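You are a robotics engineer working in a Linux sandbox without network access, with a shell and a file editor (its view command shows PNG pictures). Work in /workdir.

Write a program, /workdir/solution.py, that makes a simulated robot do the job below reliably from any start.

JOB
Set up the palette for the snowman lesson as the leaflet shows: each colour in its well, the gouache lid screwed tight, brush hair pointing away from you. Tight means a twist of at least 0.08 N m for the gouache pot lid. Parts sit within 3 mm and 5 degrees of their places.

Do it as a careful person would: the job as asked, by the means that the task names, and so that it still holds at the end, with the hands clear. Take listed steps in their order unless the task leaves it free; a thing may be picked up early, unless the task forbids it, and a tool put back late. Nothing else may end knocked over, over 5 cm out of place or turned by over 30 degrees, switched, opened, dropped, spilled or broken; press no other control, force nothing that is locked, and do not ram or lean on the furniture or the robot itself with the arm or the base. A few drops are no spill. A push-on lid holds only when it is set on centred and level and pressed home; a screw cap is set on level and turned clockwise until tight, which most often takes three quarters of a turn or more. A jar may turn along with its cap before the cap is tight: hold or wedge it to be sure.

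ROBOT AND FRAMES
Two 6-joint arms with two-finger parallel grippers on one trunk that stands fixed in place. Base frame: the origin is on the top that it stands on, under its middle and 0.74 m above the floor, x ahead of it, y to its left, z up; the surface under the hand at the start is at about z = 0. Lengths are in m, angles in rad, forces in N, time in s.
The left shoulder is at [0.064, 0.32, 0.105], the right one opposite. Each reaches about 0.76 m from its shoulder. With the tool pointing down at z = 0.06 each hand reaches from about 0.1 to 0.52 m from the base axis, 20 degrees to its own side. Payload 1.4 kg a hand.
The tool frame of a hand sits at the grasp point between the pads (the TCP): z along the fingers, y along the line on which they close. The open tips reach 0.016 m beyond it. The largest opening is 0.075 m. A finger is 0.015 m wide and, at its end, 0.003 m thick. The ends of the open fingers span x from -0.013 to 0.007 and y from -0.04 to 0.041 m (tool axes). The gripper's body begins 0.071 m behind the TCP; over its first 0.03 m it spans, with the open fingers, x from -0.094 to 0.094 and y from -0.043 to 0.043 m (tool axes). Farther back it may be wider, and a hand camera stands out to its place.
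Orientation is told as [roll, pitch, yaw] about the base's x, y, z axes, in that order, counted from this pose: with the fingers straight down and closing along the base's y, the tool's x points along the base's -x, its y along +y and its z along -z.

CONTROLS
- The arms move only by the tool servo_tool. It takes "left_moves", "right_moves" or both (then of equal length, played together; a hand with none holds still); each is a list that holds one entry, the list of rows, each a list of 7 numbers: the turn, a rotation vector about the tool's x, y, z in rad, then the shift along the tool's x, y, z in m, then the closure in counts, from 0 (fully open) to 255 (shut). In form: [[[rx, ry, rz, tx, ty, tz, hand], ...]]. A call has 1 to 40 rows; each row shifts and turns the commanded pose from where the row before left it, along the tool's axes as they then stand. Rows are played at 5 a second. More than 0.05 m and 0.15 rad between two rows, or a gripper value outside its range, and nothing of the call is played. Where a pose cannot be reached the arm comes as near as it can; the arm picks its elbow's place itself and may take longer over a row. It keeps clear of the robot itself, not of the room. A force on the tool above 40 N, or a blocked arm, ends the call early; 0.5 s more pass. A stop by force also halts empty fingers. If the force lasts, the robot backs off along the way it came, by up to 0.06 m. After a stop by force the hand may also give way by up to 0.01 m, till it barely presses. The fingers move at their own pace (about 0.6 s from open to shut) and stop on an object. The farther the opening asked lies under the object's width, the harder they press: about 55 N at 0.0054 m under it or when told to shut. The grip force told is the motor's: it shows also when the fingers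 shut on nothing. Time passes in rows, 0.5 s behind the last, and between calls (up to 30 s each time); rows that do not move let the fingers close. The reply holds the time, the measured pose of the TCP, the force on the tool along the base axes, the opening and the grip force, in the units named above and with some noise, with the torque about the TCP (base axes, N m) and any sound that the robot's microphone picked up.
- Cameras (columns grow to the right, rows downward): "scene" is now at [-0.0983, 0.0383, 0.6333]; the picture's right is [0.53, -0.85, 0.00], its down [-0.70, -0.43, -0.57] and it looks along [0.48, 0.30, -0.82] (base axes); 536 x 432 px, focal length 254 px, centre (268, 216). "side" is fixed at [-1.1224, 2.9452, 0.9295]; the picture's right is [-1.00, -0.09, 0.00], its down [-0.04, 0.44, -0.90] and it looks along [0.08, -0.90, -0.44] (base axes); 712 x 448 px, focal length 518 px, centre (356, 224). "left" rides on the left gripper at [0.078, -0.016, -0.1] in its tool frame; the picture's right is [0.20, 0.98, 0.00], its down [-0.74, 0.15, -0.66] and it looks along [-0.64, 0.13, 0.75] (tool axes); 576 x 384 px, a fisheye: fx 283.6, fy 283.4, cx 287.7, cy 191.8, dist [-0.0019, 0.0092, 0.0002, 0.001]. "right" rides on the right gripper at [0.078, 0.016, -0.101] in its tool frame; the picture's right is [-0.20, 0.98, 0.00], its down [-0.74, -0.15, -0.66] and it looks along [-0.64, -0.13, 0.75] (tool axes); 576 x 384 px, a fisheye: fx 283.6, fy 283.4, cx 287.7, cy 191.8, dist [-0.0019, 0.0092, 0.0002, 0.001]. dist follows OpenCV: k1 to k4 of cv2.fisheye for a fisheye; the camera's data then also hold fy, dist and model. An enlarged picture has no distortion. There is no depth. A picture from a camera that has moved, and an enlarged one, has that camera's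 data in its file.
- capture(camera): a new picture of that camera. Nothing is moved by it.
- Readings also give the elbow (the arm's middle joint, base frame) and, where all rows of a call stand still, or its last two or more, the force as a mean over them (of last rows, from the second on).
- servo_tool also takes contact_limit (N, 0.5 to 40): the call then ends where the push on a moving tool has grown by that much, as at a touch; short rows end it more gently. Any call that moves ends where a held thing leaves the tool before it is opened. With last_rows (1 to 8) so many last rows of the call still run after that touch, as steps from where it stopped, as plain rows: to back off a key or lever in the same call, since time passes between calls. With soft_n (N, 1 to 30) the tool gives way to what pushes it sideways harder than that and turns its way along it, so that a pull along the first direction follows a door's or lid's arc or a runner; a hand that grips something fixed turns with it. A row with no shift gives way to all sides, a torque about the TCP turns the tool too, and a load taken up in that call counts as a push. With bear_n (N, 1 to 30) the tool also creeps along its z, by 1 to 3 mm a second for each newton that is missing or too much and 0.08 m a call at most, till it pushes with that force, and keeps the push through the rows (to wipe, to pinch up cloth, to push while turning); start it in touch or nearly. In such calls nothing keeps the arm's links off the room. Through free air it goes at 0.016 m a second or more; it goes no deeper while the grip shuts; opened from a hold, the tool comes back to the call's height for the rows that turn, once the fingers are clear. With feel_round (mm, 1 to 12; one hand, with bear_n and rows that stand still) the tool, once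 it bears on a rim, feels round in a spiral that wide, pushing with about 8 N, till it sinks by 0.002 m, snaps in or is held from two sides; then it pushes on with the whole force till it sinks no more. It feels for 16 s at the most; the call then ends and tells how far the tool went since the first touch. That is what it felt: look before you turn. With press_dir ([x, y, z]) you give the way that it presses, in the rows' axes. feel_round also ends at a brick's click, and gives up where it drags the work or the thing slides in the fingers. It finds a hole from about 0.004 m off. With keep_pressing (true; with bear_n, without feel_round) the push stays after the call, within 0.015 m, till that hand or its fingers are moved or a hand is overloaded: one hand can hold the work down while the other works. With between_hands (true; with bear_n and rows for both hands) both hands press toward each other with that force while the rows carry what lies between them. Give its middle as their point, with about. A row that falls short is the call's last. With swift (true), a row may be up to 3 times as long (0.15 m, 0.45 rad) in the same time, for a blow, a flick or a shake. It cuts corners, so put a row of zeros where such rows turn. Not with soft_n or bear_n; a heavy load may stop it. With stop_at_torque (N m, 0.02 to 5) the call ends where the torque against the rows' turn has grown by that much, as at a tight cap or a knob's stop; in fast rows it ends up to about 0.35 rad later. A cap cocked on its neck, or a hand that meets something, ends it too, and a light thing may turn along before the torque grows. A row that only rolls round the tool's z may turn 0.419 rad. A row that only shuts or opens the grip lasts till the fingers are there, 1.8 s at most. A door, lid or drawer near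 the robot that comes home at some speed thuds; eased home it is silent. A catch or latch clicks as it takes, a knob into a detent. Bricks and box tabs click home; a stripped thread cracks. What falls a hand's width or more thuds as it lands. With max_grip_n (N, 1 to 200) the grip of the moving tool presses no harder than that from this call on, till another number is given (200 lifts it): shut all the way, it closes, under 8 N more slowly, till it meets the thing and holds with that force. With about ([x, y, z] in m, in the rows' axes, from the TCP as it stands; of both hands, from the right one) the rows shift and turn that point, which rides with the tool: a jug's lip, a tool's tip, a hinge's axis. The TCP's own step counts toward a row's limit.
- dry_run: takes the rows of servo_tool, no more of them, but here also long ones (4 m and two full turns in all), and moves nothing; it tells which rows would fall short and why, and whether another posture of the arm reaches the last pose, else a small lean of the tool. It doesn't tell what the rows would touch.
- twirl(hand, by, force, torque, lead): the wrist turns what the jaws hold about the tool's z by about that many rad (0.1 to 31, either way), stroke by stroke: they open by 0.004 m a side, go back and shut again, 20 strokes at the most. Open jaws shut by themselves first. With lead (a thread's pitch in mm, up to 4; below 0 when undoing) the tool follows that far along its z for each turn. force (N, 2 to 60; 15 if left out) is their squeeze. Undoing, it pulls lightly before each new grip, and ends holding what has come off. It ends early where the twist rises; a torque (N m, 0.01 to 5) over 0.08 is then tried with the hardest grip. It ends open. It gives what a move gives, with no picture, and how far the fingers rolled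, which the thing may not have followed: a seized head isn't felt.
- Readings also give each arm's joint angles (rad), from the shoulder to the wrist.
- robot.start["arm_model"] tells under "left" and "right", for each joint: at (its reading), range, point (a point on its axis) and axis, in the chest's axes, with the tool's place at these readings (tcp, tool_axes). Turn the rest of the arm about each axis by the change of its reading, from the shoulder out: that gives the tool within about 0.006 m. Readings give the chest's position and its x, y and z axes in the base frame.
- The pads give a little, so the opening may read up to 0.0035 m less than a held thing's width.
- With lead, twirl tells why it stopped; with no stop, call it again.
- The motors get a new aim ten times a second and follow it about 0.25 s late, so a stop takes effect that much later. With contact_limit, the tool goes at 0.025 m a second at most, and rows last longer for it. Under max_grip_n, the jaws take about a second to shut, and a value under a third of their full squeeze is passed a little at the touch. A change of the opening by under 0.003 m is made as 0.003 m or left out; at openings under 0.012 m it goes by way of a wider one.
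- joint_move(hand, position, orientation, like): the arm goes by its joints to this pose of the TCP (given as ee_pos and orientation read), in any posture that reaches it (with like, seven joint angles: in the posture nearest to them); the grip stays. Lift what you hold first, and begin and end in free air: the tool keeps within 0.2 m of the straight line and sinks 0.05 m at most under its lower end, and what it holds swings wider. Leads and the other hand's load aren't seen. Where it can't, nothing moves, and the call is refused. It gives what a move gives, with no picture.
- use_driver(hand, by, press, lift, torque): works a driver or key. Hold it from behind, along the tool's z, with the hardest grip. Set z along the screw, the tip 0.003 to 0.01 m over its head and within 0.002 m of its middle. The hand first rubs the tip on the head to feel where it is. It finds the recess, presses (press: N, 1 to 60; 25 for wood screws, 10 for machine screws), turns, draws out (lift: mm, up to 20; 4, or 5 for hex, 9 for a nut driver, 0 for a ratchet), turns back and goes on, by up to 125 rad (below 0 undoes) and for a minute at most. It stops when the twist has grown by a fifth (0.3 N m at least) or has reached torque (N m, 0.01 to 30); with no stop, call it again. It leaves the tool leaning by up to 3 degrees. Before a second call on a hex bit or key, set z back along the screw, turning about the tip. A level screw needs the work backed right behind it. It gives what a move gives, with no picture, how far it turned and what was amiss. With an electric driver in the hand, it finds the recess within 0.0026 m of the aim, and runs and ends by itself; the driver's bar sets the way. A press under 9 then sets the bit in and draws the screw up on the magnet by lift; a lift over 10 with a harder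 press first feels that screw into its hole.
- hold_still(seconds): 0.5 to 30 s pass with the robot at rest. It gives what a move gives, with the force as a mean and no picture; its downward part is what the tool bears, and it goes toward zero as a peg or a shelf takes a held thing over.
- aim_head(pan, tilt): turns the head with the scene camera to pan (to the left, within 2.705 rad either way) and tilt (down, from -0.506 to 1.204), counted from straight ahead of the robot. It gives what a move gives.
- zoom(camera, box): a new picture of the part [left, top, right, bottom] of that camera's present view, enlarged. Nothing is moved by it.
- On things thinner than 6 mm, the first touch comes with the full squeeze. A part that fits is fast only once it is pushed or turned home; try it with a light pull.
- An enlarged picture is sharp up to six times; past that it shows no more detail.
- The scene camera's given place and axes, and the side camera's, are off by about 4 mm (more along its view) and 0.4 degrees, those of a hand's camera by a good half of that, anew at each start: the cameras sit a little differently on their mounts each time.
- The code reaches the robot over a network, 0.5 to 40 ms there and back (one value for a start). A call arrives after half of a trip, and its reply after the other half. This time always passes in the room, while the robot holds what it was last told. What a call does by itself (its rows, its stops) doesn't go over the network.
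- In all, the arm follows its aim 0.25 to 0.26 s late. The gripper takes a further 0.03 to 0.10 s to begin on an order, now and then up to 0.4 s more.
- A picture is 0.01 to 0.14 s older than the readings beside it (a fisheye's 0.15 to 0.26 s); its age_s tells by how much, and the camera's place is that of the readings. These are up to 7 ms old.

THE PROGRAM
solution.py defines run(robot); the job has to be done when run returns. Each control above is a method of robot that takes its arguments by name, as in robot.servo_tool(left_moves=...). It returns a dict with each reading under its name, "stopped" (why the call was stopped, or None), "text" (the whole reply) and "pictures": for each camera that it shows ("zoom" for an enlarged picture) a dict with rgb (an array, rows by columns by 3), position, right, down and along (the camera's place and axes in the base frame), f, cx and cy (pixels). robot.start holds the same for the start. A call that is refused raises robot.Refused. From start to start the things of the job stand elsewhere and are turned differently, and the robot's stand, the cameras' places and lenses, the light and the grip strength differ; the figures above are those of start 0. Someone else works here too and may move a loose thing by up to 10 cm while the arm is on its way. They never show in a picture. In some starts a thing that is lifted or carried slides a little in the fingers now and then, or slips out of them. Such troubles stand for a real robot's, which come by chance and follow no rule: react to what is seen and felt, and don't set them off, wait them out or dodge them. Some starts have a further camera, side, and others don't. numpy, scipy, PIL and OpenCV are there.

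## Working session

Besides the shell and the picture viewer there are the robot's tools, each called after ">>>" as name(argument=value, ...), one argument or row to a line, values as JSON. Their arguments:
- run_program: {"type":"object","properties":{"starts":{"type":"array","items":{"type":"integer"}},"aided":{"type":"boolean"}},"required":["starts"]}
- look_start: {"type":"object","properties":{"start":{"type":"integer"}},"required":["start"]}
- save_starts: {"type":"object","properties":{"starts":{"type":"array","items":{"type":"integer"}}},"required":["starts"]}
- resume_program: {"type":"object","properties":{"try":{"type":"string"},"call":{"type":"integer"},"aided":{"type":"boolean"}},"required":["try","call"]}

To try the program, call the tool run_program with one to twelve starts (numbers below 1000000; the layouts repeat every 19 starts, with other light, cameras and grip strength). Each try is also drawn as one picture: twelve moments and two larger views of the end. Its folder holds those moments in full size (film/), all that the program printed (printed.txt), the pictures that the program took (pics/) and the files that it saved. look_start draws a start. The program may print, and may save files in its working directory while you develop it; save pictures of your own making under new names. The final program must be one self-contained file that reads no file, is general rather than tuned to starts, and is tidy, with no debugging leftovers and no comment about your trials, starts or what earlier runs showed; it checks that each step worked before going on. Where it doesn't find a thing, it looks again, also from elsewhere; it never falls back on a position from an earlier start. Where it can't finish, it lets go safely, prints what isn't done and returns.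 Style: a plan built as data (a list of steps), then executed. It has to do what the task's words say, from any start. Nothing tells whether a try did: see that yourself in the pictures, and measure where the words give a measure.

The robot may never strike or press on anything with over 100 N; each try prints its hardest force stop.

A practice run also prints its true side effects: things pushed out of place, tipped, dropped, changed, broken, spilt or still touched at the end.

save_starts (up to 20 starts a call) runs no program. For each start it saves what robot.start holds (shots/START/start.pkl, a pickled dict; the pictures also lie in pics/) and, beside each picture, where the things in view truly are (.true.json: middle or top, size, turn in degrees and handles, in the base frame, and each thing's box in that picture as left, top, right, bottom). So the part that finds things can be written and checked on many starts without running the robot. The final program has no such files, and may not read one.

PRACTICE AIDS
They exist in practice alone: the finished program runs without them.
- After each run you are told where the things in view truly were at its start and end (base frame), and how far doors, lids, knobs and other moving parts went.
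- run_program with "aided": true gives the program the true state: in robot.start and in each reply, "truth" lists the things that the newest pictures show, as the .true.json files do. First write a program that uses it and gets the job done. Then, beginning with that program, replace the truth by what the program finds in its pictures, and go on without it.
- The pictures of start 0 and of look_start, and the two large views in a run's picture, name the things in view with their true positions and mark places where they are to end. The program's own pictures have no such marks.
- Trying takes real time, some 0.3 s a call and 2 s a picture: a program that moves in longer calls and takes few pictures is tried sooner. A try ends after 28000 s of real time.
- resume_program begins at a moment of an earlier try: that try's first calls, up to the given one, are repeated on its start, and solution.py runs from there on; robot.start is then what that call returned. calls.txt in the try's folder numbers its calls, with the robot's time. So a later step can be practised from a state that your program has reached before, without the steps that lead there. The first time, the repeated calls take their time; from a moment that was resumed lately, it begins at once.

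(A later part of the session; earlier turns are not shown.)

```bash
cd /workdir && cat src/i_job.py
```

```text
# -------------------------------------------------------------------- the job

def parts():
    """The leaflet: each part with its colour, in percent of the palette's white, and its place."""
    colours = {"leaf green": (34, 72, 17), "lemon": (110, 102, 10), "orange": (110, 54, 14), "ochre": (89, 71, 32),
               "turquoise": (19, 72, 75), "cobalt": (21, 36, 90), "violet": (48, 24, 74), "grey": (59, 62, 66),
               "sienna": (48, 28, 19), "red": (99, 19, 17), "rose": (108, 51, 78), "black": (23, 22, 22)}
    floor = -WELL_DEPTH
    return [Thing(name + " pan", PAN, colour, (*well, floor)) for (name, colour), well in zip(colours.items(), PAN_WELLS)] + [
        Thing("mixing dish", DISH, (37, 48, 74), (*DISH_WELL, floor), -np.pi / 2),
        Thing("gouache pot", POT, (115, 118, 120), (*POT_WELL, floor)),
        Thing("dipper", DIPPER, (32, 33, 34), (*DIPPER_WELL, floor)),
        Thing("lid", LID, (33, 34, 36), (*POT_WELL, floor + 0.04), entry=0.006, sink=0.0045),
        Thing("wash brush", WASH_BRUSH, (22, 51, 51), (0, CRADLES[0], 0.0155), entry=POST_TOP - 0.0155),
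        Thing("round brush", ROUND_BRUSH, (61, 19, 18), (0.0009, CRADLES[1], 0.0146), entry=POST_TOP - 0.0146)]


GRIP_FORCE, TOUCH_FORCE = 20, 8
LID_TORQUE, THREAD_PITCH, STROKE = 0.15, 0.003, 3.8
ATTEMPTS = 20
SPIRAL = [pose(radius * rot(turn * Z) @ X) for radius, turn in np.linspace((0.8 * MM, 0), (2.2 * MM, 4 * np.pi), 17)]
PARKED = [(heading, 0.24, 0.16, 0.2) for heading in (1.3, 0.9, 0.5, 0.2, 0.0)]
SWUNG_BACK, SWUNG_IN = [(2.3, 0.45, 0.17, 0.55)], [(-0.5, 0.42, 0.17, 0.5)]
SURVEY_POSTURES = [(SWUNG_BACK, SWUNG_BACK), (SWUNG_IN, SWUNG_BACK), (SWUNG_BACK, SWUNG_IN)]
SCOUTING = grid(np.arange(-1.6, 2.1, 0.6), (0.2,)).tolist() + grid(np.arange(1.4, -1.1, -0.4), (0.37,)).tolist()
SURVEY_TILES = grid((-0.23, 0.05), (-0.4, -0.19, 0.02, 0.23, 0.44), (0,))


class Job:
    def __init__(self, robot):
        self.robot = robot
        self.arms = [Arm(robot, side) for side in ("left", "right")]
        self.things = {thing.name: thing for thing in parts()}
        self.desk = self.head = self.head_error = self.white = None
        self.desk_doubted = self.lid_tight = False

    # ---- moving about

    def travel(self, arm, tool):
        goal = arm.solve(tool, 0.005)
        path = None if goal is None else way_to(self.desk, arm, goal)
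        if path is None:
            raise Trouble("the %s arm has no free way" % arm.side)
        arm.travel(path)

    def has_room(self, arm, tool):
        joints = arm.solve(tool)
        return joints is not None and room_at(arm, joints, WIDEST, self.desk.obstacles(arm)) > 0.015

    def take_posture(self, arm, postures):
        """Takes the first of these postures to which there is a free way."""
        for posture in postures:
            tool = polar(arm, *posture)
            if gap(arm.tool, tool)[0] < 0.03:
                return
            path = self.has_room(arm, tool) and way_to(self.desk, arm, arm.solve(tool))
            if path:
                return arm.travel(path)

    def back_off(self, arm):
        """Gets a hand out from between things; it keeps only what it has a known hold on."""
        if arm.load is not None and arm.opening < arm.load.kind.width - 6 * MM:
            arm.load.frame, arm.load = None, None
        if arm.load is None and arm.closure == 255:
            arm.open_to(arm.opening + 6 * MM)
            arm.play(arm.still(1))
        tool = arm.tool
        way = Z if arm.load else -tool[:3, 2]
        for height in (0.1, 0.085, 0.07):
            path = arm.straight(pose((height - tool[2, 3]) / max(way[2], 0.6) * way) @ tool)
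            if tool[2, 3] < height - 0.01 and path is not None:
                arm.follow(path, 0.4)
                return

    def employ(self, arm):
        for other in self.arms:
            if other is not arm:
                self.take_posture(other, PARKED)
        if len(arm.sightings) < 3:
            self.calibrate(arm)

    # ---- the head's camera

    def orient(self):
        """Finds the palette and turns the head to it."""
        view = View(self.robot.start["pictures"]["scene"])
        for pan in (None, 0.5, -0.5, 0.0):
            if pan is not None:
                self.robot.aim_head(pan=pan, tilt=0.95)
                view = View(self.robot.capture(camera="scene")["pictures"]["scene"])
            fit = best_fit([find_palette(view, [pose(point, rot(yaw * Z)) for yaw in np.arange(-9, 10, 3) * DEG], 0.07)
                            for point in grid((0.27, 0.4), np.arange(-0.5, 0.51, 0.125), (PALETTE_TOP,))], np.eye(4))
            if fit.score > 0.7:
                break
        else:
            raise Trouble("the palette is not to be seen")
        palette = pose(view.on_level(view.project(fit.frame[:3, 3]), PALETTE_TOP), rot(yaw_of(fit.frame) * Z))
        self.desk = Desk(palette, list(self.things.values()), self.arms)
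        sight = apply(palette, (-0.08, 0.05, 0)) - view.frame[:3, 3] * [1, 0, 1]
        self.robot.aim_head(pan=float(np.arctan2(sight[1], sight[0])), tilt=float(np.arctan2(-sight[2], norm(sight[:2]))))
        self.head = View(self.robot.capture(camera="scene")["pictures"]["scene"])
        return True

    def head_view(self, point, radius):
        box = self.head.box(point, radius, self.head.size[0] / self.head.size[1])
        view = View(self.robot.zoom(camera="scene", box=box)["pictures"]["zoom"])
        if self.head_error is not None:
            view.frame = self.head_error @ view.frame
        view.white = self.white
        self.desk.hide_robot(view)
        return view

    def check_palette(self):
        """The first time this ties the head's camera to the palette; later it follows a palette that has moved."""
        desk = self.desk
        view = self.head_view(desk.palette[:3, 3], 0.24)
        guesses = [desk.palette @ turned(yaw * Z) for yaw in np.arange(-10, 11, 2) * DEG]
        fit = find_palette(view.without(desk.hulls(view)), guesses, 0.1)
        if fit.score < 0.6:
            raise Trouble("the palette is not to be seen")
        if self.head_error is None:
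            self.head_error, self.white = desk.palette @ inv(fit.frame), white_of(view, fit.frame)
            return
        seen = pose(view.on_level(view.project(fit.frame[:3, 3]), PALETTE_TOP), rot(yaw_of(fit.frame) * Z))
        shift, turn = gap(seen, desk.palette)
        if shift > 2 * MM or turn > 0.6 * DEG:
            for thing in desk.things:
                if thing.placed:
                    thing.frame = seen @ inv(desk.palette) @ thing.frame
            desk.palette = seen

    def sweep_for(self, views, tilts, wanted):
        samples = {id(thing.kind): thing for thing in wanted if tilts in [LEVEL, TIPPED] + falls_of(thing.kind)}
        return [sighting for thing in samples.values() for sighting in sweep(self.desk, views, thing, tilts)]

    def survey(self, wanted, thorough=True):
        """Looks over the desk with the head's camera, the arms out of its way, till these things are clearly seen."""
        rounds, sightings, unseen = [], [], wanted
        for postures in SURVEY_POSTURES if thorough else SURVEY_POSTURES[:1]:
            if not unseen:
                return
            for arm, posture in sorted(zip(self.arms, postures), key=lambda pair: pair[1] is SWUNG_IN):
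                self.take_posture(arm, posture + PARKED)
            self.check_palette()
            rounds.append([self.head_view(point, 0.19) for point in apply(self.desk.origin, SURVEY_TILES)])
            for tilts in (LEVEL, TIPPED):
                sightings += self.sweep_for(rounds[-1], tilts, unseen)
                unseen = set(wanted) - set(claim(self.desk, sightings))
        for views in rounds * thorough:
            sightings += self.sweep_for(views, FALLEN, unseen) + self.sweep_for(views, INVERTED, unseen)
            unseen = set(wanted) - set(claim(self.desk, sightings))

    def look_round(self):
        self.survey(self.desk.things)
        return True

    def find(self, thing):
        """Looks for a thing with the head's camera, and then from close by with the hands'."""
        self.survey([thing])
        for arm, (heading, radius) in itertools.product(self.arms, SCOUTING):
            if thing.frame is not None and not (thing.doubtful and len(thing.refuted) > 1):
                return
            tool = polar(arm, heading, radius, 0.16, 0.25)
            if self.desk.covers(tool[:3, 3], 0.05) and self.has_room(arm, tool):
                self.employ(arm)
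                self.travel(arm, tool)
                view = arm.look()
                views = [view.without(self.desk.hulls(view))]
                claim(self.desk, [sighting for tilts in (LEVEL, TIPPED, FALLEN, INVERTED)
                                  for sighting in self.sweep_for(views, tilts, [thing])])
        if thing.frame is None:
            thing.refuted.clear()
            raise Trouble("the %s is nowhere to be seen" % thing.name, ATTEMPTS // 2)

    # ---- the hands' cameras

    def calibrate(self, arm):
        """Learns the errors of an arm's readings from views of its fingers and of the palette."""
        arm.open_to(WIDEST)
        fingers_found = False
        for spin, height, lean, aside in ((0, 0.14, 0.15, 0), (0.7, 0.11, 0.0, 0.06), (-0.7, 0.12, 0.35, -0.06),
                                          (0.3, 0.13, 0.3, 0), (-0.3, 0.13, 0.1, 0)):
            sight = (apply(self.desk.palette, (-0.02, aside, 0)) - arm.chain.base) * [1, 1, 0]
            far = np.clip((norm(sight) - 0.4) / 0.2, 0, 1)
            turn = rot((np.arctan2(sight[1], sight[0]) + spin * (1 - 0.4 * far)) * Z)
            offset = sight - 0.06 * turn @ X
            offset *= np.clip(norm(offset), 0.22, 0.4) / norm(offset)
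            self.travel(arm, pose(arm.chain.base + offset + height * Z, turn @ rot(-(lean + 0.2 * far) * Y) @ FINGERS_DOWN))
            fingers_found = fingers_found or arm.find_fingers()
            if fingers_found:
                view = arm.look()
                fit = self.palette_in([view], arm, True)
                if fit.score > 0.6:
                    arm.white = white_of(view, fit.frame) if arm.white is None else arm.white
                    arm.learn(inv(arm.tool) @ fit.frame, fit.covariance, self.desk.palette)
            if len(arm.sightings) >= 3:
                return
        raise Trouble("the %s hand's camera does not make out its fingers and the palette" % arm.side)

    def palette_in(self, views, arm, afar=False, guess=None):
        """Fits the palette in pictures from this hand, the widest first."""
        desk = self.desk
        views = [view.without(desk.hulls(view)) for view in views]
        guess = desk.palette if guess is None else guess
        if afar:
            guesses = [guess @ turned(yaw * Z) for yaw in np.arange(-9, 10, 1.5) * DEG]
            if not arm.sightings:
                guesses = [arm.tool @ inv(tool) @ guess for tool in arm.possible_tools()]
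            guess = find_palette(views[0], guesses, 0.03).frame
        spread = np.repeat([3 * MM, 1 * DEG], 3) * (3 if afar else 1)
        fit = refine(views[:1], palette_edges, guess, guess, spread, (8, 5, 3))
        return refine(views, palette_edges, fit.frame, guess, spread, (5, 3, 2, 2))

    def examine(self, arm, thing):
        """Takes a close look at a loose thing and its neighbours."""
        desk, kind, before = self.desk, thing.kind, thing.frame
        view = arm.look(thing.middle, 0.065 + kind.half[0])
        clear = view.without(desk.hulls(view, thing))
        guesses = [raised(before, height) @ turned(yaw * Z) for yaw in np.arange(-6, 7, 3) * DEG for height in (-0.004, 0.004)]
        fit = best_fit([] if is_brush(kind) else [pinpoint(clear, kind.edges, guesses, 0.025, CLOSE_UP)], before)
        fit = close_fit(desk, clear, kind, thing.middle, fit)
        middle, colour = middle_of(kind, fit.frame), colour_of(view, kind, fit.frame)
        likelier = [other for other in desk.things if other.kind is kind and not other.placed and not has_fallen(fit.frame)
                    and mismatch(other, colour) < mismatch(thing, colour) - 0.5]
        if fit.score < 0.5 or fit.seen < 0.3 or likelier or any(
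                norm(other.middle - middle) < 0.012 for other in desk.lying(thing)):
            thing.refute()
            raise Trouble("the %s is not where it was seen" % thing.name)
        thing.frame, thing.doubtful = aligned(kind, fit.frame, before), False
        shift = thing.middle - middle_of(kind, before)
        for other in desk.lying(thing):
            if not other.placed and not is_brush(other.kind) and norm(other.middle - thing.middle) < 0.085:
                fit = pinpoint(view, other.kind.edges, [pose(share * shift) @ other.frame for share in (0, 1)], 0.012, CLOSE_UP)
                if fit.score > LIKELY and fit.seen > 0.5:
                    other.frame = fit.frame

    def inspect_load(self, arm):
        """Measures how the thing sits in the fingers; gives the picture."""
        thing = arm.load
        kind, guess = thing.kind, arm.tool @ arm.hold
        view = arm.look(middle_of(kind, guess), 0.045 + 0.8 * kind.half[0])
        fit = fit_in_hand(view, thing, guess, arm.tool @ pose(PAD * Z))
        if fit.score < 0.45:
            raise Trouble("the %s is not to be seen in the fingers" % thing.name)
        thing.frame = aligned(kind, fit.frame, guess)
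        arm.hold = inv(arm.tool) @ thing.frame
        return view

    # ---- picking and putting

    def approach(self, thing, homeward):
        """Brings a hand over the thing; gives the transfer that holds up to a close look."""
        transfer = Planner(self.desk, thing).next_transfer(homeward)
        thing.approaches += 1
        for _ in range(3):
            if transfer is None:
                break
            arm = transfer.arm
            self.employ(arm)
            arm.open_to(WIDEST)
            thing.missed.append(transfer.pick.tool)
            self.travel(arm, hover_of(transfer.pick.tool, thing, thing.frame))
            thing.missed.pop()
            if gap(thing.frame, self.desk.palette @ thing.home)[0] < 0.015 and self.confirm(arm, thing):
                break
            self.examine(arm, thing)
            planner = Planner(self.desk, thing)
            transfer = planner.renewed(transfer) or planner.next_transfer(homeward)
            if transfer and transfer.arm is arm:
                shift, turn = gap(arm.tool, hover_of(transfer.pick.tool, thing, thing.frame))
                if shift < 0.02 and turn < 25 * DEG:
                    return transfer
        return None

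    def pick(self, thing, transfer):
        arm, tool = transfer.arm, transfer.pick.tool
        thing.missed.append(tool)
        self.grasp(arm, thing, tool, transfer.pick.opening)
        miss = apply(inv(arm.tool), tool[:3, 3]) * [1, 0, 1]
        arm.load, arm.hold, arm.mishaps = thing, pose(miss) @ inv(transfer.grip), 0
        arm.slide(raised(arm.tool, 0.01), lifted_of(tool, thing, thing.frame))
< truncated lines 282-287 >
...r_of(tool, thing, thing.frame)
        arm.open_to(opening)
        arm.slide(hover)
        arm.slide(between(tool, hover, 0.5), speed=0.4)
        arm.slide(tool, speed=0.12, contact_limit=TOUCH_FORCE)
        if gap(arm.tool, tool)[0] > 3.5 * MM:
            raise Trouble("the fingers met something on the way to the %s" % thing.name)
        arm.open_to(0)
        arm.play(arm.still(2), max_grip_n=GRIP_FORCE)
        if not -5 * MM < arm.opening - thing.kind.width < 0.3 * thing.kind.width:
            raise Trouble("the fingers did not close on the %s" % thing.name)

    def check_grip(self, arm):
        if arm.opening < arm.load.kind.width - 6 * MM:
            raise Trouble("the %s has slipped out of the fingers" % arm.load.name)

    def release(self, arm):
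        """Opens a little and draws the fingers back."""
        thing, tool = arm.load, arm.tool
        thing.frame = tool @ arm.hold
        arm.open_to(max(arm.opening, thing.kind.width) + 2 * Planner.PUT_GAPS[0])
        arm.play(arm.still(1))
        arm.load = None
        hover = hover_of(tool, thing, thing.frame)
        arm.slide(between(tool, hover, 0.45), speed=0.4)
        arm.open_to(WIDEST)
        arm.slide(hover)

    def carry(self, arm, frame):
        """Brings the load over this pose and looks whether it can still be set down there; gives the picture."""
        thing, hold = arm.load, arm.hold
        self.travel(arm, lifted_of(frame @ inv(hold), thing, frame))
        self.check_grip(arm)
        view = self.inspect_load(arm)
        self.check_hold(arm, hold, frame)
        return view

    def check_hold(self, arm, hold, frame):
        thing = arm.load
        shift, turn = gap(hold, arm.hold)
        if (shift > 5 * MM or turn > 6 * DEG) and not access(arm, self.desk.obstacles(arm), thing, frame, inv(arm.hold),
                                                             Planner.PUT_GAPS):
            raise Trouble("the %s has shifted in the fingers" % thing.name)

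    def rest(self, arm, frame):
        """Sets the load down at a resting place."""
        thing = arm.load
        self.carry(arm, frame)
        tool = frame @ inv(arm.hold)
        arm.slide(raised(tool, 0.035))
        arm.slide(raised(tool, 0.007), speed=0.12, contact_limit=TOUCH_FORCE)
        arm.slide(raised(tool, -0.008), speed=0.04, contact_limit=5)
        self.check_grip(arm)
        if arm.tool[2, 3] > tool[2, 3] + 0.011:
            self.desk.blocked.append(frame[:3, 3])
            raise Trouble("something lies where the %s was to rest" % thing.name)
        self.release(arm)
        thing.frame = settled(self.desk, thing.kind, thing.frame)

    def unload(self, arm):
        """Sets the load down on a free spot however it is held, or else right under the hand."""
        thing, hold = arm.load, arm.hold
        turns = [rot(yaw * Z) @ (arm.tool @ hold)[:3, :3] for yaw in np.arange(0, 360, 30) * DEG]
        for frame in itertools.chain.from_iterable(Planner(self.desk, thing).spots(turns)):
            over = raised(frame @ inv(hold), 0.04)
            if self.has_room(arm, over) and arm.straight(raised(over, -0.05), start=over):
                with contextlib.suppress(Trouble):
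                    self.travel(arm, over)
                break
        drop = apply(arm.tool @ hold, thing.skin)[:, 2].min() + 0.005
        arm.slide(raised(arm.tool, -drop), speed=0.08, contact_limit=TOUCH_FORCE)
        self.release(arm)
        thing.frame = settled(self.desk, thing.kind, thing.frame)

    def line_up(self, arm, home):
        """Carries the load to its place; gives the palette's pose as this hand sees it."""
        desk = self.desk
        close = self.carry(arm, desk.palette @ home)
        views = [arm.look(), close]
        fit = self.palette_in(views, arm)
        if fit.score < 0.6:
            fit = self.palette_in(views, arm, True)
        if fit.score < 0.6 or gap(fit.frame, desk.palette)[0] > 0.012:
            self.desk_doubted = True
            raise Trouble("the palette is not where it was seen")
        seen = inv(arm.tool) @ fit.frame
        arm.learn(seen, fit.covariance, desk.palette)
        return arm.tool @ seen

    def take_aim(self, arm, palette, home, height):
        """Holds the load at this height over its place till it is seen to be steady; gives the palette's pose."""
        desk, thing = self.desk, arm.load
        for _ in range(4):
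            hold = arm.hold
            arm.slide(raised(palette @ home, height) @ inv(hold), speed=0.2)
            self.check_grip(arm)
            view = self.inspect_load(arm)
            palette = refine([view.without(desk.hulls(view))], palette_edges, palette, palette,
                             np.repeat([1 * MM, 0.15 * DEG], 3), (8, 5, 3, 2, 2)).frame
            self.check_hold(arm, hold, palette @ home)
            if norm(apply(hold, thing.skin) - apply(arm.hold, thing.skin), axis=1).max() < 2 * MM:
                break
        return palette

    def insert(self, arm, home):
        """Lowers the load into its place. Where it catches on the rim, it is circled under a light push."""
        def over(height):
            return raised(palette @ home, height) @ inv(arm.hold)

        def goes_down():
            arm.slide(over(-1.2 * MM), speed=0.06, contact_limit=TOUCH_FORCE)
            self.check_grip(arm)
            return arm.tool[2, 3] < over(2.8 * MM)[2, 3]

        palette, entry = self.line_up(arm, home), arm.load.entry
        arm.slide(over(entry + 0.016))
        for _ in range(4):
            palette = self.take_aim(arm, palette, home, entry + 0.006)
            arm.slide(over(entry + 0.003), speed=0.1)
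            if goes_down():
                return
            pushing = over(arm.tool[2, 3] - over(1.2 * MM)[2, 3])
            arm.slide(*(offset @ pushing for offset in SPIRAL), pushing, speed=0.03)
            if goes_down():
                return
            arm.slide(over(entry + 0.011), speed=0.2)
        self.desk_doubted = True
        raise Trouble("the %s does not go into its place" % arm.load.name)

    def confirm(self, arm, thing):
        """Looks from the hand whether the thing sits in its place."""
        desk, kind = self.desk, thing.kind
        view = arm.look(thing.middle, 0.06 + kind.half[0])
        view.frame = desk.palette @ inv(self.palette_in([view], arm).frame) @ view.frame
        view = view.without(desk.hulls(view, thing))
        home = aligned(kind, desk.palette @ thing.home, thing.frame)
        fit = fit_in_place(view, thing, home)
        if fit.score < LIKELY or not is_brush(kind):
            fit = close_fit(desk, view, kind, thing.middle, fit)
        thing.placed = fit.score > 0.45 and is_home(thing, fit.frame, home)
        if fit.score > 0.45:
            thing.frame = fit.frame
        return thing.placed

    # ---- the lid

    def turn_lid(self, arm, angle):
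        """Turns the lid along its thread, clockwise if above zero, as far as the wrist goes.

        Gives how far it went, and whether the twist stopped it."""
        tool, first = arm.tool, arm.joints[5]
        centre, path = pose((tool @ arm.hold)[:3, 3]), []
        for count, turn in enumerate(np.sign(angle) * np.arange(0.03, abs(angle), 0.095)):
            sunk = min(0.5 * count, 1) * MM + THREAD_PITCH * turn / (2 * np.pi)
            joints = arm.solve(raised(centre @ turned(-turn * Z) @ inv(centre) @ tool, -sunk))
            if joints is None:
                break
            path.append(joints)
        reason = arm.play(arm.rows(path), stop_at_torque=LID_TORQUE * (1 if angle > 0 else 4))
        return abs(arm.joints[5] - first), reason is not None

    def stroke(self, lid):
        """Grips the lid on the pot and turns it once; tells whether it has come to a firm stop."""
        planner = Planner(self.desk, lid)
        seats = planner.seats(planner.keys)
        if not seats:
            raise Trouble("no hand can turn the lid")
        (arm, index), seat = min(seats.items(), key=lambda item: item[1].cost)
        self.employ(arm)
        arm.open_to(WIDEST)
        self.travel(arm, hover_of(seat.tool, lid, lid.frame))
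        if not self.confirm(arm, lid):
            raise Trouble("the lid does not sit on the pot")
        grip = planner.grips[index]
        self.grasp(arm, lid, pose(lid.frame[:3, 3], seat.frame[:3, :3]) @ grip, lid.kind.width + 0.012)
        arm.load, arm.hold = lid, inv(grip)
        try:
            firm = self.turn_lid(arm, STROKE)[1]
            if firm:
                slack, firm = self.turn_lid(arm, 1.0)
                firm = firm and slack < 0.5
        finally:
            self.release(arm)
        if not self.confirm(arm, lid):
            raise Trouble("the lid does not sit on the pot")
        return firm

    # ---- the steps; each tells whether it is done

    def place(self, name):
        thing = self.things[name]
        if thing.kind is LID and not self.things["gouache pot"].placed:
            raise Trouble("the gouache pot is not in its well")
        if not thing.placed:
            self.advance(thing)
        return thing.placed

    def tighten(self, name):
        """Turns the lid till it stops firmly with its thread used up."""
        lid = self.things[name]
        if self.place(name) and not self.lid_tight:
            firm = self.stroke(lid)
            sunk = (self.desk.palette @ lid.home)[2, 3] - lid.frame[2, 3]
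            self.lid_tight = firm and sunk > lid.sink - 1.5 * MM
        return self.lid_tight

    def advance(self, thing, homeward=True):
        """Makes one transfer: home if the grip allows it, else to a resting place."""
        desk = self.desk
        arm = next((arm for arm in self.arms if arm.load is thing), None)
        transfer = None
        if arm is None:
            if thing.frame is None:
                self.find(thing)
            for other in lying_on(desk, thing):
                return self.advance(other, False)
            transfer = self.approach(thing, homeward)
            if thing.placed:
                return
            if transfer is None:
                other = hindrance(desk, thing) if homeward else None
                if other is None:
                    if thing.doubtful:
                        thing.refute()
                    thing.doubtful = self.desk_doubted = True
                    raise Trouble("no hand gets at the %s" % thing.name)
                return self.advance(other, False)
            arm = transfer.arm
            self.pick(thing, transfer)
        if transfer is None or transfer.pick.askew or arm.opening > thing.kind.width + 1 * MM:
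            self.inspect_load(arm)
            transfer = Planner(desk, thing).next_transfer(homeward, arm)
            if transfer is None:
                return self.unload(arm)
        if not transfer.home:
            return self.rest(arm, transfer.put.frame)
        self.insert(arm, inv(desk.palette) @ transfer.put.frame)
        try:
            if thing.kind is LID:
                self.turn_lid(arm, STROKE)
        finally:
            self.release(arm)
        if not self.confirm(arm, thing):
            raise Trouble("the %s does not sit in its place" % thing.name)

    def clear_hands(self):
        for arm in self.arms:
            self.back_off(arm)
            if arm.load is not None:
                self.unload(arm)
        for arm in self.arms:
            self.take_posture(arm, PARKED)

    def review(self):
        """Looks at the palette with the head's camera; what is not seen in its place counts as undone."""
        desk = self.desk
        for arm in self.arms:
            self.take_posture(arm, SWUNG_BACK + PARKED)
        self.check_palette()
        views = [self.head_view(apply(desk.palette, (0, side, 0.01)), 0.125) for side in (0.095, -0.095)]
        for thing in desk.things:
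            if thing.placed and not (thing.kind is POT and self.things["lid"].placed):
                view = views[int(thing.home[1, 3] < 0)]
                home = desk.palette @ thing.home
                fit = fit_in_place(view.without(desk.hulls(view, thing)), thing, home)
                thing.placed = (fit.score > 0.5 and is_home(thing, fit.frame, home, 1.5)
                                and mismatch(thing, colour_of(view, thing.kind, fit.frame)) < 1.2)
        return True

    def recover(self, troubles):
        """Frees the hands after a trouble, and looks over the desk anew if the troubles go on."""
        for arm in self.arms:
            self.back_off(arm)
            arm.mishaps += 1
            if arm.load is not None and arm.mishaps > 2:
                self.unload(arm)
        if self.desk is not None and (self.desk_doubted or troubles % 3 == 0):
            self.desk_doubted = False
            self.survey([thing for thing in self.desk.lying() if not thing.placed], False)
            self.check_palette()

    def carry_out(self, step):
        """Works at a step till it is done or the attempts are used up."""
        attempts, troubles, pending = 0, 0, False
        while attempts < ATTEMPTS:
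            try:
                if pending:
                    pending = False
                    self.recover(troubles)
                for arm in self.arms:
                    if arm.load is not None and (arm.load.name,) != step.arguments:
                        self.advance(arm.load, False)
                if step.action(self, *step.arguments):
                    return True
                attempts += 1
            except (Trouble, self.robot.Refused) as trouble:
                print("%s: %s" % (step.words, trouble))
                attempts, troubles, pending = attempts + getattr(trouble, "attempts", 1), troubles + 1, True
        with contextlib.suppress(Trouble, self.robot.Refused):
            self.recover(1)
        return False


# ------------------------------------------------------------------- the plan

Step = namedtuple("Step", "words action arguments")


def make_plan():
    """The leaflet's steps in its order."""
    plan = []
    for thing in parts():
        plan.append(Step("put the %s in its place" % thing.name, Job.place, (thing.name,)))
        if thing.kind is LID:
            plan.append(Step("screw the lid tight", Job.tighten, (thing.name,)))
    return plan


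PREPARATION = [Step("find the palette", Job.orient, ()), Step("look over the desk", Job.look_round, ())]
REVIEW = Step("look over the palette", Job.review, ())


def run(robot):
    job, plan = Job(robot), make_plan()
    undone = plan
    if all(job.carry_out(step) for step in PREPARATION):
        for step in plan + [REVIEW]:
            job.carry_out(step)
        undone = [step for step in plan if not job.carry_out(step)]
        with contextlib.suppress(Trouble, robot.Refused):
            job.clear_hands()
    for step in undone:
        print("Not done:", step.words)
    if not undone:
        print("The palette is set up.")
```

>>> run_program(
  starts=[73,74,75,89,88,82,71],
)

```text
start 73: the program ran to its end; ended at 903 s after 528 calls; force stops 0; side effects: none; picture: runs/025_start73/film.png
truly, at the start (base frame, m): ochre paint pan middle [0.419, 0.103, 0.02], turned -90.0 degrees; orange paint pan middle [0.111, -0.033, 0.011], turned 44.0 degrees; lemon paint pan middle [0.327, 0.25, 0.016], turned -171.0 degrees; leaf green paint pan middle [0.291, 0.113, 0.02], turned 32.0 degrees; turquoise paint pan middle [0.527, 0.16, 0.018], turned 66.0 degrees; cobalt paint pan middle [0.221, 0.036, 0.02], turned 162.0 degrees; violet paint pan middle [0.167, -0.186, 0.017], turned 40.0 degrees; grey paint pan middle [0.527, 0.221, 0.018], turned -113.0 degrees; sienna paint pan middle [0.223, 0.183, 0.02], turned -72.0 degrees; red paint pan middle [0.419, 0.035, 0.02], turned -94.0 degrees; rose paint pan middle [0.174, -0.047, 0.018], turned 56.0 degrees; black paint pan middle [0.439, 0.229, 0.02], turned -58.0 degrees; mixing dish middle [0.3, -0.485, 0.02], turned 0.0 degrees; steel dipper middle [0.511, -0.539, 0.032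], turned -4.0 degrees; square gouache pot middle [0.289, 0.025, 0.032], turned 160.0 degrees; teal wash brush middle [0.349, -0.575, 0.029], turned 0.0 degrees
truly, at the end (base frame, m): ochre paint pan middle [0.278, -0.13, 0.025], turned -179.0 degrees; orange paint pan middle [0.327, -0.13, 0.025], turned 90.0 degrees; lemon paint pan middle [0.374, -0.13, 0.025], turned -90.0 degrees; leaf green paint pan middle [0.422, -0.13, 0.025], turned 0.0 degrees; turquoise paint pan middle [0.422, -0.185, 0.025], turned 180.0 degrees; cobalt paint pan middle [0.422, -0.229, 0.025], turned -90.0 degrees; violet paint pan middle [0.422, -0.273, 0.025], turned -1.0 degrees; grey paint pan middle [0.422, -0.317, 0.025], turned -179.0 degrees; sienna paint pan middle [0.277, -0.186, 0.025], turned 180.0 degrees; red paint pan middle [0.278, -0.228, 0.025], turned -90.0 degrees; rose paint pan middle [0.278, -0.273, 0.025], turned -90.0 degrees; black paint pan middle [0.278, -0.317, 0.025], turned 90.0 degrees; mixing dish middle [0.35, -0.251, 0.025], turned -90.0 degrees; steel dipper middle [0.4, -0.371, 0.037], turned -4.0 degrees; square gouache pot middle [0.295, -0.372, 0.037], turned 91.0 degrees; teal wash brush middle [0.349, -0.045, 0.043], turned 0.0 degrees
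The palette is set up.

start 74: the program ran to its end; ended at 889 s after 525 calls; force stops 0; side effects: none; picture: runs/025_start74/film.png
truly, at the start (base frame, m): ochre paint pan middle [0.319, 0.325, 0.02], turned 31.0 degrees; orange paint pan middle [0.142, 0.131, 0.011], turned 156.0 degrees; lemon paint pan middle [0.397, 0.333, 0.02], turned 20.0 degrees; leaf green paint pan middle [0.252, 0.145, 0.02], turned -66.0 degrees; turquoise paint pan middle [0.487, 0.164, 0.02], turned -5.0 degrees; cobalt paint pan middle [0.338, 0.164, 0.02], turned 155.0 degrees; violet paint pan middle [0.207, 0.021, 0.02], turned -34.0 degrees; grey paint pan middle [0.487, 0.292, 0.02], turned -166.0 degrees; sienna paint pan middle [0.352, 0.271, 0.02], turned -85.0 degrees; red paint pan middle [0.419, 0.135, 0.02], turned -94.0 degrees; rose paint pan middle [0.285, 0.203, 0.02], turned -88.0 degrees; black paint pan middle [0.427, 0.221, 0.02], turned -28.0 degrees; mixing dish middle [0.3, -0.385, 0.02], turned 0.0 degrees; steel dipper middle [0.505, -0.406, 0.032], turned 140.0 degrees; square gouache pot middle [0.124, 0.027, 0.023], turned -139.0 degrees; teal wash brush middle [0.349, -0.475, 0.029], turned 0.0 degrees
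truly, at the end (base frame, m): ochre paint pan middle [0.278, -0.03, 0.025], turned 0.0 degrees; orange paint pan middle [0.326, -0.03, 0.025], turned -180.0 degrees; lemon paint pan middle [0.374, -0.03, 0.025], turned 180.0 degrees; leaf green paint pan middle [0.423, -0.031, 0.025], turned -90.0 degrees; turquoise paint pan middle [0.422, -0.085, 0.025], turned 179.0 degrees; cobalt paint pan middle [0.422, -0.129, 0.025], turned 89.0 degrees; violet paint pan middle [0.422, -0.173, 0.025], turned -90.0 degrees; grey paint pan middle [0.423, -0.217, 0.025], turned 90.0 degrees; sienna paint pan middle [0.279, -0.085, 0.025], turned -90.0 degrees; red paint pan middle [0.278, -0.129, 0.025], turned 0.0 degrees; rose paint pan middle [0.278, -0.173, 0.025], turned -90.0 degrees; black paint pan middle [0.278, -0.217, 0.025], turned -90.0 degrees; mixing dish middle [0.349, -0.151, 0.025], turned -90.0 degrees; steel dipper middle [0.4, -0.272, 0.037], turned 139.0 degrees; square gouache pot middle [0.295, -0.272, 0.037], turned -179.0 degrees; teal wash brush middle [0.35, 0.056, 0.043], turned -1.0 degrees
The palette is set up.

start 75: the program ran to its end; ended at 1259 s after 671 calls; force stops 0; side effects: none; picture: runs/025_start75/film.png
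truly, at the start (base frame, m): ochre paint pan middle [0.422, 0.165, 0.02], turned 144.0 degrees; orange paint pan middle [0.217, -0.085, 0.02], turned 9.0 degrees; lemon paint pan middle [0.5, 0.013, 0.02], turned 64.0 degrees; leaf green paint pan middle [0.091, -0.039, 0.011], turned -96.0 degrees; turquoise paint pan middle [0.371, 0.234, 0.02], turned 79.0 degrees; cobalt paint pan middle [0.224, 0.114, 0.02], turned -138.0 degrees; violet paint pan middle [0.215, -0.011, 0.02], turned 178.0 degrees; grey paint pan middle [0.425, 0.232, 0.02], turned -23.0 degrees; sienna paint pan middle [0.396, 0.044, 0.02], turned -141.0 degrees; red paint pan middle [0.523, 0.245, 0.017], turned 11.0 degrees; rose paint pan middle [0.151, -0.071, 0.011], turned -140.0 degrees; black paint pan middle [0.513, 0.178, 0.02], turned 7.0 degrees; mixing dish middle [0.3, -0.485, 0.02], turned 0.0 degrees; steel dipper middle [0.434, -0.457, 0.032], turned -81.0 degrees; square gouache pot middle [0.285, 0.027, 0.032], turned 59.0 degrees; teal wash brush middle [0.349, -0.575, 0.029], turned 0.0 degrees
truly, at the end (base frame, m): ochre paint pan middle [0.278, -0.13, 0.025], turned 89.0 degrees; orange paint pan middle [0.326, -0.13, 0.025], turned 1.0 degrees; lemon paint pan middle [0.374, -0.13, 0.025], turned 0.0 degrees; leaf green paint pan middle [0.422, -0.13, 0.025], turned 90.0 degrees; turquoise paint pan middle [0.422, -0.185, 0.025], turned 179.0 degrees; cobalt paint pan middle [0.422, -0.229, 0.025], turned 180.0 degrees; violet paint pan middle [0.422, -0.273, 0.025], turned -90.0 degrees; grey paint pan middle [0.422, -0.317, 0.025], turned 90.0 degrees; sienna paint pan middle [0.278, -0.185, 0.025], turned 179.0 degrees; red paint pan middle [0.278, -0.228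, 0.025], turned 180.0 degrees; rose paint pan middle [0.278, -0.273, 0.025], turned 180.0 degrees; black paint pan middle [0.278, -0.317, 0.025], turned -180.0 degrees; mixing dish middle [0.35, -0.25, 0.025], turned -90.0 degrees; steel dipper middle [0.399, -0.373, 0.037], turned -82.0 degrees; square gouache pot middle [0.295, -0.372, 0.037], turned 1.0 degrees; teal wash brush middle [0.35, -0.044, 0.043], turned 0.0 degrees
The palette is set up.

start 89: the program ran to its end; ended at 2315 s after 879 calls; force stops 0; side effects: none; picture: runs/025_start89/film.png
truly, at the start (base frame, m): ochre paint pan middle [0.419, 0.003, 0.02], turned -90.0 degrees; orange paint pan middle [0.363, -0.063, 0.02], turned -92.0 degrees; lemon paint pan middle [0.486, 0.071, 0.02], turned -87.0 degrees; leaf green paint pan middle [0.309, 0.004, 0.02], turned -124.0 degrees; turquoise paint pan middle [0.504, 0.123, 0.02], turned -98.0 degrees; cobalt paint pan middle [0.126, -0.152, 0.011], turned -131.0 degrees; violet paint pan middle [0.225, 0.03, 0.02], turned -160.0 degrees; grey paint pan middle [0.498, -0.001, 0.02], turned 85.0 degrees; sienna paint pan middle [0.301, 0.082, 0.02], turned 70.0 degrees; red paint pan middle [0.437, -0.086, 0.02], turned -2.0 degrees; rose paint pan middle [0.042, -0.174, 0.011], turned -63.0 degrees; black paint pan middle [0.41, 0.087, 0.02], turned 3.0 degrees; mixing dish middle [0.3, -0.585, 0.02], turned 0.0 degrees; steel dipper middle [0.44, -0.618, 0.032], turned 85.0 degrees; square gouache pot middle [0.215, -0.098, 0.032], turned -74.0 degrees; teal wash brush middle [0.349, -0.675, 0.029], turned 0.0 degrees
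truly, at the end (base frame, m): ochre paint pan middle [0.278, -0.23, 0.025], turned -91.0 degrees; orange paint pan middle [0.326, -0.229, 0.025], turned -90.0 degrees; lemon paint pan middle [0.374, -0.229, 0.025], turned 0.0 degrees; leaf green paint pan middle [0.422, -0.23, 0.025], turned 180.0 degrees; turquoise paint pan middle [0.422, -0.284, 0.025], turned 0.0 degrees; cobalt paint pan middle [0.422, -0.329, 0.025], turned 179.0 degrees; violet paint pan middle [0.422, -0.373, 0.025], turned -180.0 degrees; grey paint pan middle [0.422, -0.417, 0.025], turned 90.0 degrees; sienna paint pan middle [0.278, -0.285, 0.025], turned 0.0 degrees; red paint pan middle [0.277, -0.33, 0.025], turned 0.0 degrees; rose paint pan middle [0.278, -0.373, 0.025], turned 90.0 degrees; black paint pan middle [0.278, -0.417, 0.025], turned 180.0 degrees; mixing dish middle [0.35, -0.35, 0.025], turned -90.0 degrees; steel dipper middle [0.4, -0.471, 0.037], turned 85.0 degrees; square gouache pot middle [0.295, -0.472, 0.037], turned -178.0 degrees; teal wash brush middle [0.348, -0.144, 0.043], turned 0.0 degrees
The palette is set up.

start 88: the program ran to its end; ended at 1091 s after 594 calls; force stops 0; side effects: none; picture: runs/025_start88/film.png
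truly, at the start (base frame, m): ochre paint pan middle [0.407, 0.072, 0.02], turned -160.0 degrees; orange paint pan middle [0.085, -0.072, 0.011], turned 8.0 degrees; lemon paint pan middle [0.53, 0.208, 0.017], turned 16.0 degrees; leaf green paint pan middle [0.352, 0.103, 0.02], turned -89.0 degrees; turquoise paint pan middle [0.497, 0.016, 0.02], turned -7.0 degrees; cobalt paint pan middle [0.115, 0.006, 0.011], turned 45.0 degrees; violet paint pan middle [0.285, 0.155, 0.02], turned -72.0 degrees; grey paint pan middle [0.388, 0.222, 0.02], turned -19.0 degrees; sienna paint pan middle [0.045, 0.107, 0.011], turned 25.0 degrees; red paint pan middle [0.505, 0.143, 0.02], turned 70.0 degrees; rose paint pan middle [0.209, 0.152, 0.02], turned 133.0 degrees; black paint pan middle [0.462, 0.229, 0.02], turned 81.0 degrees; mixing dish middle [0.306, -0.453, 0.02], turned -178.0 degrees; steel dipper middle [0.45, -0.485, 0.032], turned -90.0 degrees; square gouache pot middle [0.182, 0.016, 0.032], turned -3.0 degrees; teal wash brush middle [0.349, -0.575, 0.029], turned 0.0 degrees
truly, at the end (base frame, m): ochre paint pan middle [0.278, -0.13, 0.025], turned 1.0 degrees; orange paint pan middle [0.326, -0.13, 0.025], turned 90.0 degrees; lemon paint pan middle [0.374, -0.13, 0.025], turned 179.0 degrees; leaf green paint pan middle [0.422, -0.131, 0.025], turned -90.0 degrees; turquoise paint pan middle [0.422, -0.185, 0.025], turned -90.0 degrees; cobalt paint pan middle [0.422, -0.229, 0.025], turned 180.0 degrees; violet paint pan middle [0.422, -0.274, 0.025], turned -180.0 degrees; grey paint pan middle [0.422, -0.317, 0.025], turned 0.0 degrees; sienna paint pan middle [0.277, -0.184, 0.025], turned 0.0 degrees; red paint pan middle [0.278,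 -0.229, 0.025], turned 0.0 degrees; rose paint pan middle [0.278, -0.273, 0.025], turned 90.0 degrees; black paint pan middle [0.278, -0.317, 0.025], turned 1.0 degrees; mixing dish middle [0.35, -0.251, 0.025], turned -90.0 degrees; steel dipper middle [0.4, -0.371, 0.037], turned -90.0 degrees; square gouache pot middle [0.295, -0.372, 0.037], turned -179.0 degrees; teal wash brush middle [0.349, -0.044, 0.043], turned 0.0 degrees
The palette is set up.

start 82: the program ran to its end; ended at 777 s after 478 calls; force stops 0; side effects: none; picture: runs/025_start82/film.png
truly, at the start (base frame, m): ochre paint pan middle [0.498, 0.734, 0.02], turned 45.0 degrees; orange paint pan middle [0.123, 0.404, 0.011], turned -152.0 degrees; lemon paint pan middle [0.413, 0.566, 0.02], turned 122.0 degrees; leaf green paint pan middle [0.058, 0.438, 0.011], turned -109.0 degrees; turquoise paint pan middle [0.486, 0.535, 0.02], turned -95.0 degrees; cobalt paint pan middle [0.093, 0.545, 0.011], turned -87.0 degrees; violet paint pan middle [0.076, 0.623, 0.011], turned 143.0 degrees; grey paint pan middle [0.486, 0.603, 0.02], turned -91.0 degrees; sienna paint pan middle [0.199, 0.572, 0.02], turned 112.0 degrees; red paint pan middle [0.438, 0.723, 0.02], turned 79.0 degrees; rose paint pan middle [0.211, 0.337, 0.02], turned -11.0 degrees; black paint pan middle [0.419, 0.671, 0.02], turned -86.0 degrees; mixing dish middle [0.3, 0.015, 0.02], turned 0.0 degrees; steel dipper middle [0.48, -0.011, 0.032], turned 86.0 degrees; square gouache pot middle [0.191, 0.512, 0.032], turned -80.0 degrees; teal wash brush middle [0.349, -0.075, 0.029], turned 0.0 degrees
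truly, at the end (base frame, m): ochre paint pan middle [0.278, 0.37, 0.025], turned -90.0 degrees; orange paint pan middle [0.327, 0.37, 0.025], turned -180.0 degrees; lemon paint pan middle [0.374, 0.37, 0.025], turned 90.0 degrees; leaf green paint pan middle [0.422, 0.37, 0.025], turned 0.0 degrees; turquoise paint pan middle [0.421, 0.316, 0.025], turned -90.0 degrees; cobalt paint pan middle [0.423, 0.272, 0.025], turned -90.0 degrees; violet paint pan middle [0.423, 0.227, 0.025], turned 90.0 degrees; grey paint pan middle [0.422, 0.183, 0.025], turned -91.0 degrees; sienna paint pan middle [0.278, 0.315, 0.025], turned 90.0 degrees; red paint pan middle [0.278, 0.271, 0.025], turned 0.0 degrees; rose paint pan middle [0.278, 0.227, 0.025], turned -91.0 degrees; black paint pan middle [0.278, 0.183, 0.025], turned 90.0 degrees; mixing dish middle [0.35, 0.25, 0.025], turned -90.0 degrees; steel dipper middle [0.4, 0.129, 0.037], turned 87.0 degrees; square gouache pot middle [0.295, 0.128, 0.037], turned 180.0 degrees; teal wash brush middle [0.349, 0.456, 0.043], turned 1.0 degrees
The palette is set up.

start 71: the program ran to its end; ended at 1027 s after 550 calls; force stops 0; side effects: none; picture: runs/025_start71/film.png
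truly, at the start (base frame, m): ochre paint pan middle [0.436, 0.252, 0.02], turned 5.0 degrees; orange paint pan middle [0.194, -0.118, 0.02], turned -27.0 degrees; lemon paint pan middle [0.504, 0.339, 0.019], turned 144.0 degrees; leaf green paint pan middle [0.358, 0.191, 0.02], turned 120.0 degrees; turquoise paint pan middle [0.486, 0.135, 0.02], turned -95.0 degrees; cobalt paint pan middle [0.199, -0.002, 0.02], turned 11.0 degrees; violet paint pan middle [0.205, 0.075, 0.02], turned 131.0 degrees; grey paint pan middle [0.418, 0.331, 0.02], turned 68.0 degrees; sienna paint pan middle [0.281, 0.189, 0.02], turned -120.0 degrees; red paint pan middle [0.419, 0.135, 0.02], turned -94.0 degrees; rose paint pan middle [0.107, 0.082, 0.011], turned 142.0 degrees; black paint pan middle [0.516, 0.257, 0.02], turned -76.0 degrees; mixing dish middle [0.3, -0.385, 0.02], turned 0.0 degrees; steel dipper middle [0.512, -0.383, 0.032], turned 80.0 degrees; square gouache pot middle [0.044, 0.175, 0.023], turned -106.0 degrees; teal wash brush middle [0.349, -0.475, 0.029], turned 0.0 degrees
truly, at the end (base frame, m): ochre paint pan middle [0.278, -0.03, 0.025], turned 0.0 degrees; orange paint pan middle [0.326, -0.03, 0.025], turned -90.0 degrees; lemon paint pan middle [0.374, -0.03, 0.025], turned -90.0 degrees; leaf green paint pan middle [0.422, -0.03, 0.025], turned 90.0 degrees; turquoise paint pan middle [0.422, -0.085, 0.025], turned -90.0 degrees; cobalt paint pan middle [0.422, -0.129, 0.025], turned 90.0 degrees; violet paint pan middle [0.422, -0.173, 0.025], turned 90.0 degrees; grey paint pan middle [0.422, -0.217, 0.025], turned 90.0 degrees; sienna paint pan middle [0.278, -0.085, 0.025], turned 180.0 degrees; red paint pan middle [0.278,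 -0.129, 0.025], turned 180.0 degrees; rose paint pan middle [0.278, -0.173, 0.025], turned 180.0 degrees; black paint pan middle [0.278, -0.217, 0.025], turned -180.0 degrees; mixing dish middle [0.349, -0.151, 0.025], turned -90.0 degrees; steel dipper middle [0.4, -0.272, 0.037], turned 111.0 degrees; square gouache pot middle [0.295, -0.272, 0.037], turned -179.0 degrees; teal wash brush middle [0.348, 0.057, 0.043], turned 0.0 degrees
The palette is set up.
```

```bash
cd /workdir; for d in runs/025_*; do echo "== $d"; grep -E "TROUBLE|STOPPED|TEXT|UNLOAD|NOT CONF|REVIEW|FAILED|CRASH|END" $d/trace.txt | cut -c1-190; done
```

```text
== runs/025_start71
[359 651s 1089]    STOPPED stopped in row 5 (left hand): the held thing left the tool; the commanded pose is now the measured one
[359 651s 1089] TROUBLE in pick : the gouache pot has slipped out of the fingers
[381 701s 1159] TROUBLE in grasp : the fingers met something on the way to the gouache pot
[488 938s 1553]    STOPPED stopped in row 5 (right hand): the torque grew by the amount asked; the commanded pose is now the measured one
[489 939s 1556]    STOPPED stopped in row 3 (right hand): the torque grew by the amount asked; the commanded pose is now the measured one
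[500 952s 1578]    STOPPED stopped in row 4 (right hand): the torque grew by the amount asked; the commanded pose is now the measured one
[501 953s 1581]    STOPPED stopped in row 4 (right hand): the torque grew by the amount asked; the commanded pose is now the measured one
[550 1027s 1694] END
== runs/025_start73
[126 222s 484] NOT CONFIRMED ochre pan 0.71 (4.9 4.3 14.0 | 3.6 17.6 -1.2) 
[126 222s 484] TROUBLE in advance : the ochre pan does not sit in its place
[311 549s 924]    STOPPED stopped in row 5 (left hand): the held thing left the tool; the commanded pose is now the measured one
[311 549s 924] TROUBLE in pick : the black pan has slipped out of the fingers
[457 807s 1347]    STOPPED stopped in row 29 (right hand): the torque grew by the amount asked; the commanded pose is now the measured one
[458 808s 1350]    STOPPED stopped in row 4 (right hand): the torque grew by the amount asked; the commanded pose is now the measured one
[481 837s 1396] NOT CONFIRMED wash brush 0.81 (-2.1 0.6 0.1 | -0.0 -0.0 -0.1) 
[481 837s 1396] TROUBLE in advance : the wash brush does not sit in its place
[484 840s 1400] NOT CONFIRMED wash brush 0.81 (-2.2 0.7 0.1 | -0.0 -0.0 -0.1) 
[528 904s 1499] END
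== runs/025_start74
[475 816s 1283]    STOPPED stopped in row 5 (right hand): the torque grew by the amount asked; the commanded pose is now the measured one
[476 818s 1285]    STOPPED stopped in row 3 (right hand): the torque grew by the amount asked; the commanded pose is now the measured one
[525 889s 1388] END
== runs/025_start75
[209 370s 710]    STOPPED stopped in row 5 (left hand): the held thing left the tool; the commanded pose is now the measured one
[209 370s 710] TROUBLE in pick : the grey pan has slipped out of the fingers
[252 466s 877] TROUBLE in advance : no hand gets at the grey pan
[267 480s 992] TROUBLE in advance : no hand gets at the grey pan
[354 718s 1361]    STOPPED stopped in row 5 (right hand): the held thing left the tool; the commanded pose is now the measured one
[354 718s 1361] TROUBLE in pick : the grey pan has slipped out of the fingers
[397 785s 1453]    STOPPED stopped in row 5 (right hand): the held thing left the tool; the commanded pose is now the measured one
[397 785s 1453] TROUBLE in pick : the sienna pan has slipped out of the fingers
[621 1183s 2087]    STOPPED stopped in row 29 (right hand): the torque grew by the amount asked; the commanded pose is now the measured one
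[622 1184s 2089]    STOPPED stopped in row 3 (right hand): the torque grew by the amount asked; the commanded pose is now the measured one
[671 1259s 2197] END
== runs/025_start82
[386 610s 1049]    STOPPED stopped in row 37 (left hand): the torque grew by the amount asked; the commanded pose is now the measured one
[397 635s 1085]    STOPPED stopped in row 37 (left hand): the torque grew by the amount asked; the commanded pose is now the measured one
[409 660s 1127]    STOPPED stopped in row 31 (left hand): the torque grew by the amount asked; the commanded pose is now the measured one
[410 660s 1129]    STOPPED stopped in row 3 (left hand): the torque grew by the amount asked; the commanded pose is now the measured one
[438 701s 1182] TROUBLE in grasp : the fingers met something on the way to the round brush
[478 777s 1287] END
== runs/025_start88
[393 689s 1089]    STOPPED stopped in row 10 (right hand): the held thing left the tool; the commanded pose is now the measured one
[393 689s 1089] TROUBLE in travel : the right arm was stopped on its way: stopped in row 10 (right hand): the held thing left the tool; the commanded pose is now the measured one
[478 871s 1414] TROUBLE in line_up : the palette is not where it was seen
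[544 1016s 1691]    STOPPED stopped in row 22 (right hand): the torque grew by the amount asked; the commanded pose is now the measured one
[545 1018s 1694]    STOPPED stopped in row 4 (right hand): the torque grew by the amount asked; the commanded pose is now the measured one
[594 1091s 1789] END
== runs/025_start89
[279 505s 822] TROUBLE in grasp : the fingers met something on the way to the rose pan
[285 522s 846] TROUBLE in grasp : the fingers met something on the way to the rose pan
[292 548s 877] TROUBLE in grasp : the fingers met something on the way to the rose pan
[314 620s 1006] TROUBLE in grasp : the fingers met something on the way to the rose pan
[321 644s 1036] TROUBLE in grasp : the fingers met something on the way to the rose pan
[331 693s 1123] TROUBLE in grasp : the fingers met something on the way to the rose pan
[353 765s 1263] TROUBLE in grasp : the fingers met something on the way to the rose pan
[360 794s 1303] TROUBLE in grasp : the fingers did not close on the rose pan
[370 825s 1343] TROUBLE in grasp : the fingers met something on the way to the rose pan
[391 894s 1461] TROUBLE in grasp : the fingers met something on the way to the rose pan
[392 895s 1492] TROUBLE in travel : the right arm has no free way
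[392 895s 1526] TROUBLE in travel : the right arm has no free way
[416 1016s 1707] TROUBLE in grasp : the fingers met something on the way to the rose pan
[421 1053s 1767] TROUBLE in travel : the left arm was stopped on its way: out of reach
[427 1079s 1796] TROUBLE in grasp : the fingers met something on the way to the rose pan
[448 1174s 1963] TROUBLE in travel : the right arm was stopped on its way: out of reach
[450 1186s 1983] TROUBLE in advance : the right arm was stopped on its way: out of reach
[451 1199s 2003]    STOPPED stopped in row 3 (right hand): the arm was blocked; the commanded pose is now the measured one
[451 1199s 2003] TROUBLE in advance : the right arm was stopped on its way: stopped in row 3 (right hand): the arm was blocked; the commanded pose is now the measured one
[472 1267s 2108] TROUBLE in grasp : the fingers met something on the way to the rose pan
[479 1293s 2141] TROUBLE in grasp : the fingers met something on the way to the rose pan
[480 1295s 2142] STEP put the rose pan in its place FAILED
[577 1457s 2386] NOT CONFIRMED dipper 0.84 (2.1 -1.0 -1.3 | 0.2 -0.3 -0.0) 
[577 1457s 2386] TROUBLE in advance : the dipper does not sit in its place
[618 1544s 2518]    STOPPED stopped in row 23 (right hand): the torque grew by the amount asked; the commanded pose is now the measured one
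[619 1545s 2520]    STOPPED stopped in row 3 (right hand): the torque grew by the amount asked; the commanded pose is now the measured one
[686 1671s 2775] TROUBLE in travel : the right arm has no free way
[687 1708s 2805] TROUBLE in travel : the right arm was stopped on its way: out of reach
[688 1710s 2833] TROUBLE in travel : the right arm has no free way
[709 1776s 2903] TROUBLE in grasp : the fingers met something on the way to the rose pan
[715 1796s 2927] TROUBLE in grasp : the fingers met something on the way to the rose pan
[722 1823s 2957] TROUBLE in grasp : the fingers met something on the way to the rose pan
[744 1898s 3083] TROUBLE in grasp : the fingers met something on the way to the rose pan
[750 1942s 3200] TROUBLE in travel : the right arm has no free way
[750 1942s 3254] TROUBLE in travel : the right arm has no free way
[771 2008s 3323] TROUBLE in grasp : the fingers met something on the way to the rose pan
[778 2033s 3358] TROUBLE in grasp : the fingers did not close on the rose pan
[782 2056s 3383] TROUBLE in travel : the right arm was stopped on its way: out of reach
[804 2100s 3446] TROUBLE in grasp : the fingers met something on the way to the rose pan
[811 2129s 3485] TROUBLE in grasp : the fingers met something on the way to the rose pan
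[813 2144s 3554] TROUBLE in travel : the right arm has no free way
[835 2223s 3639] TROUBLE in grasp : the fingers did not close on the rose pan
[839 2247s 3666] TROUBLE in travel : the right arm was stopped on its way: out of reach
[879 2315s 3763] END
```

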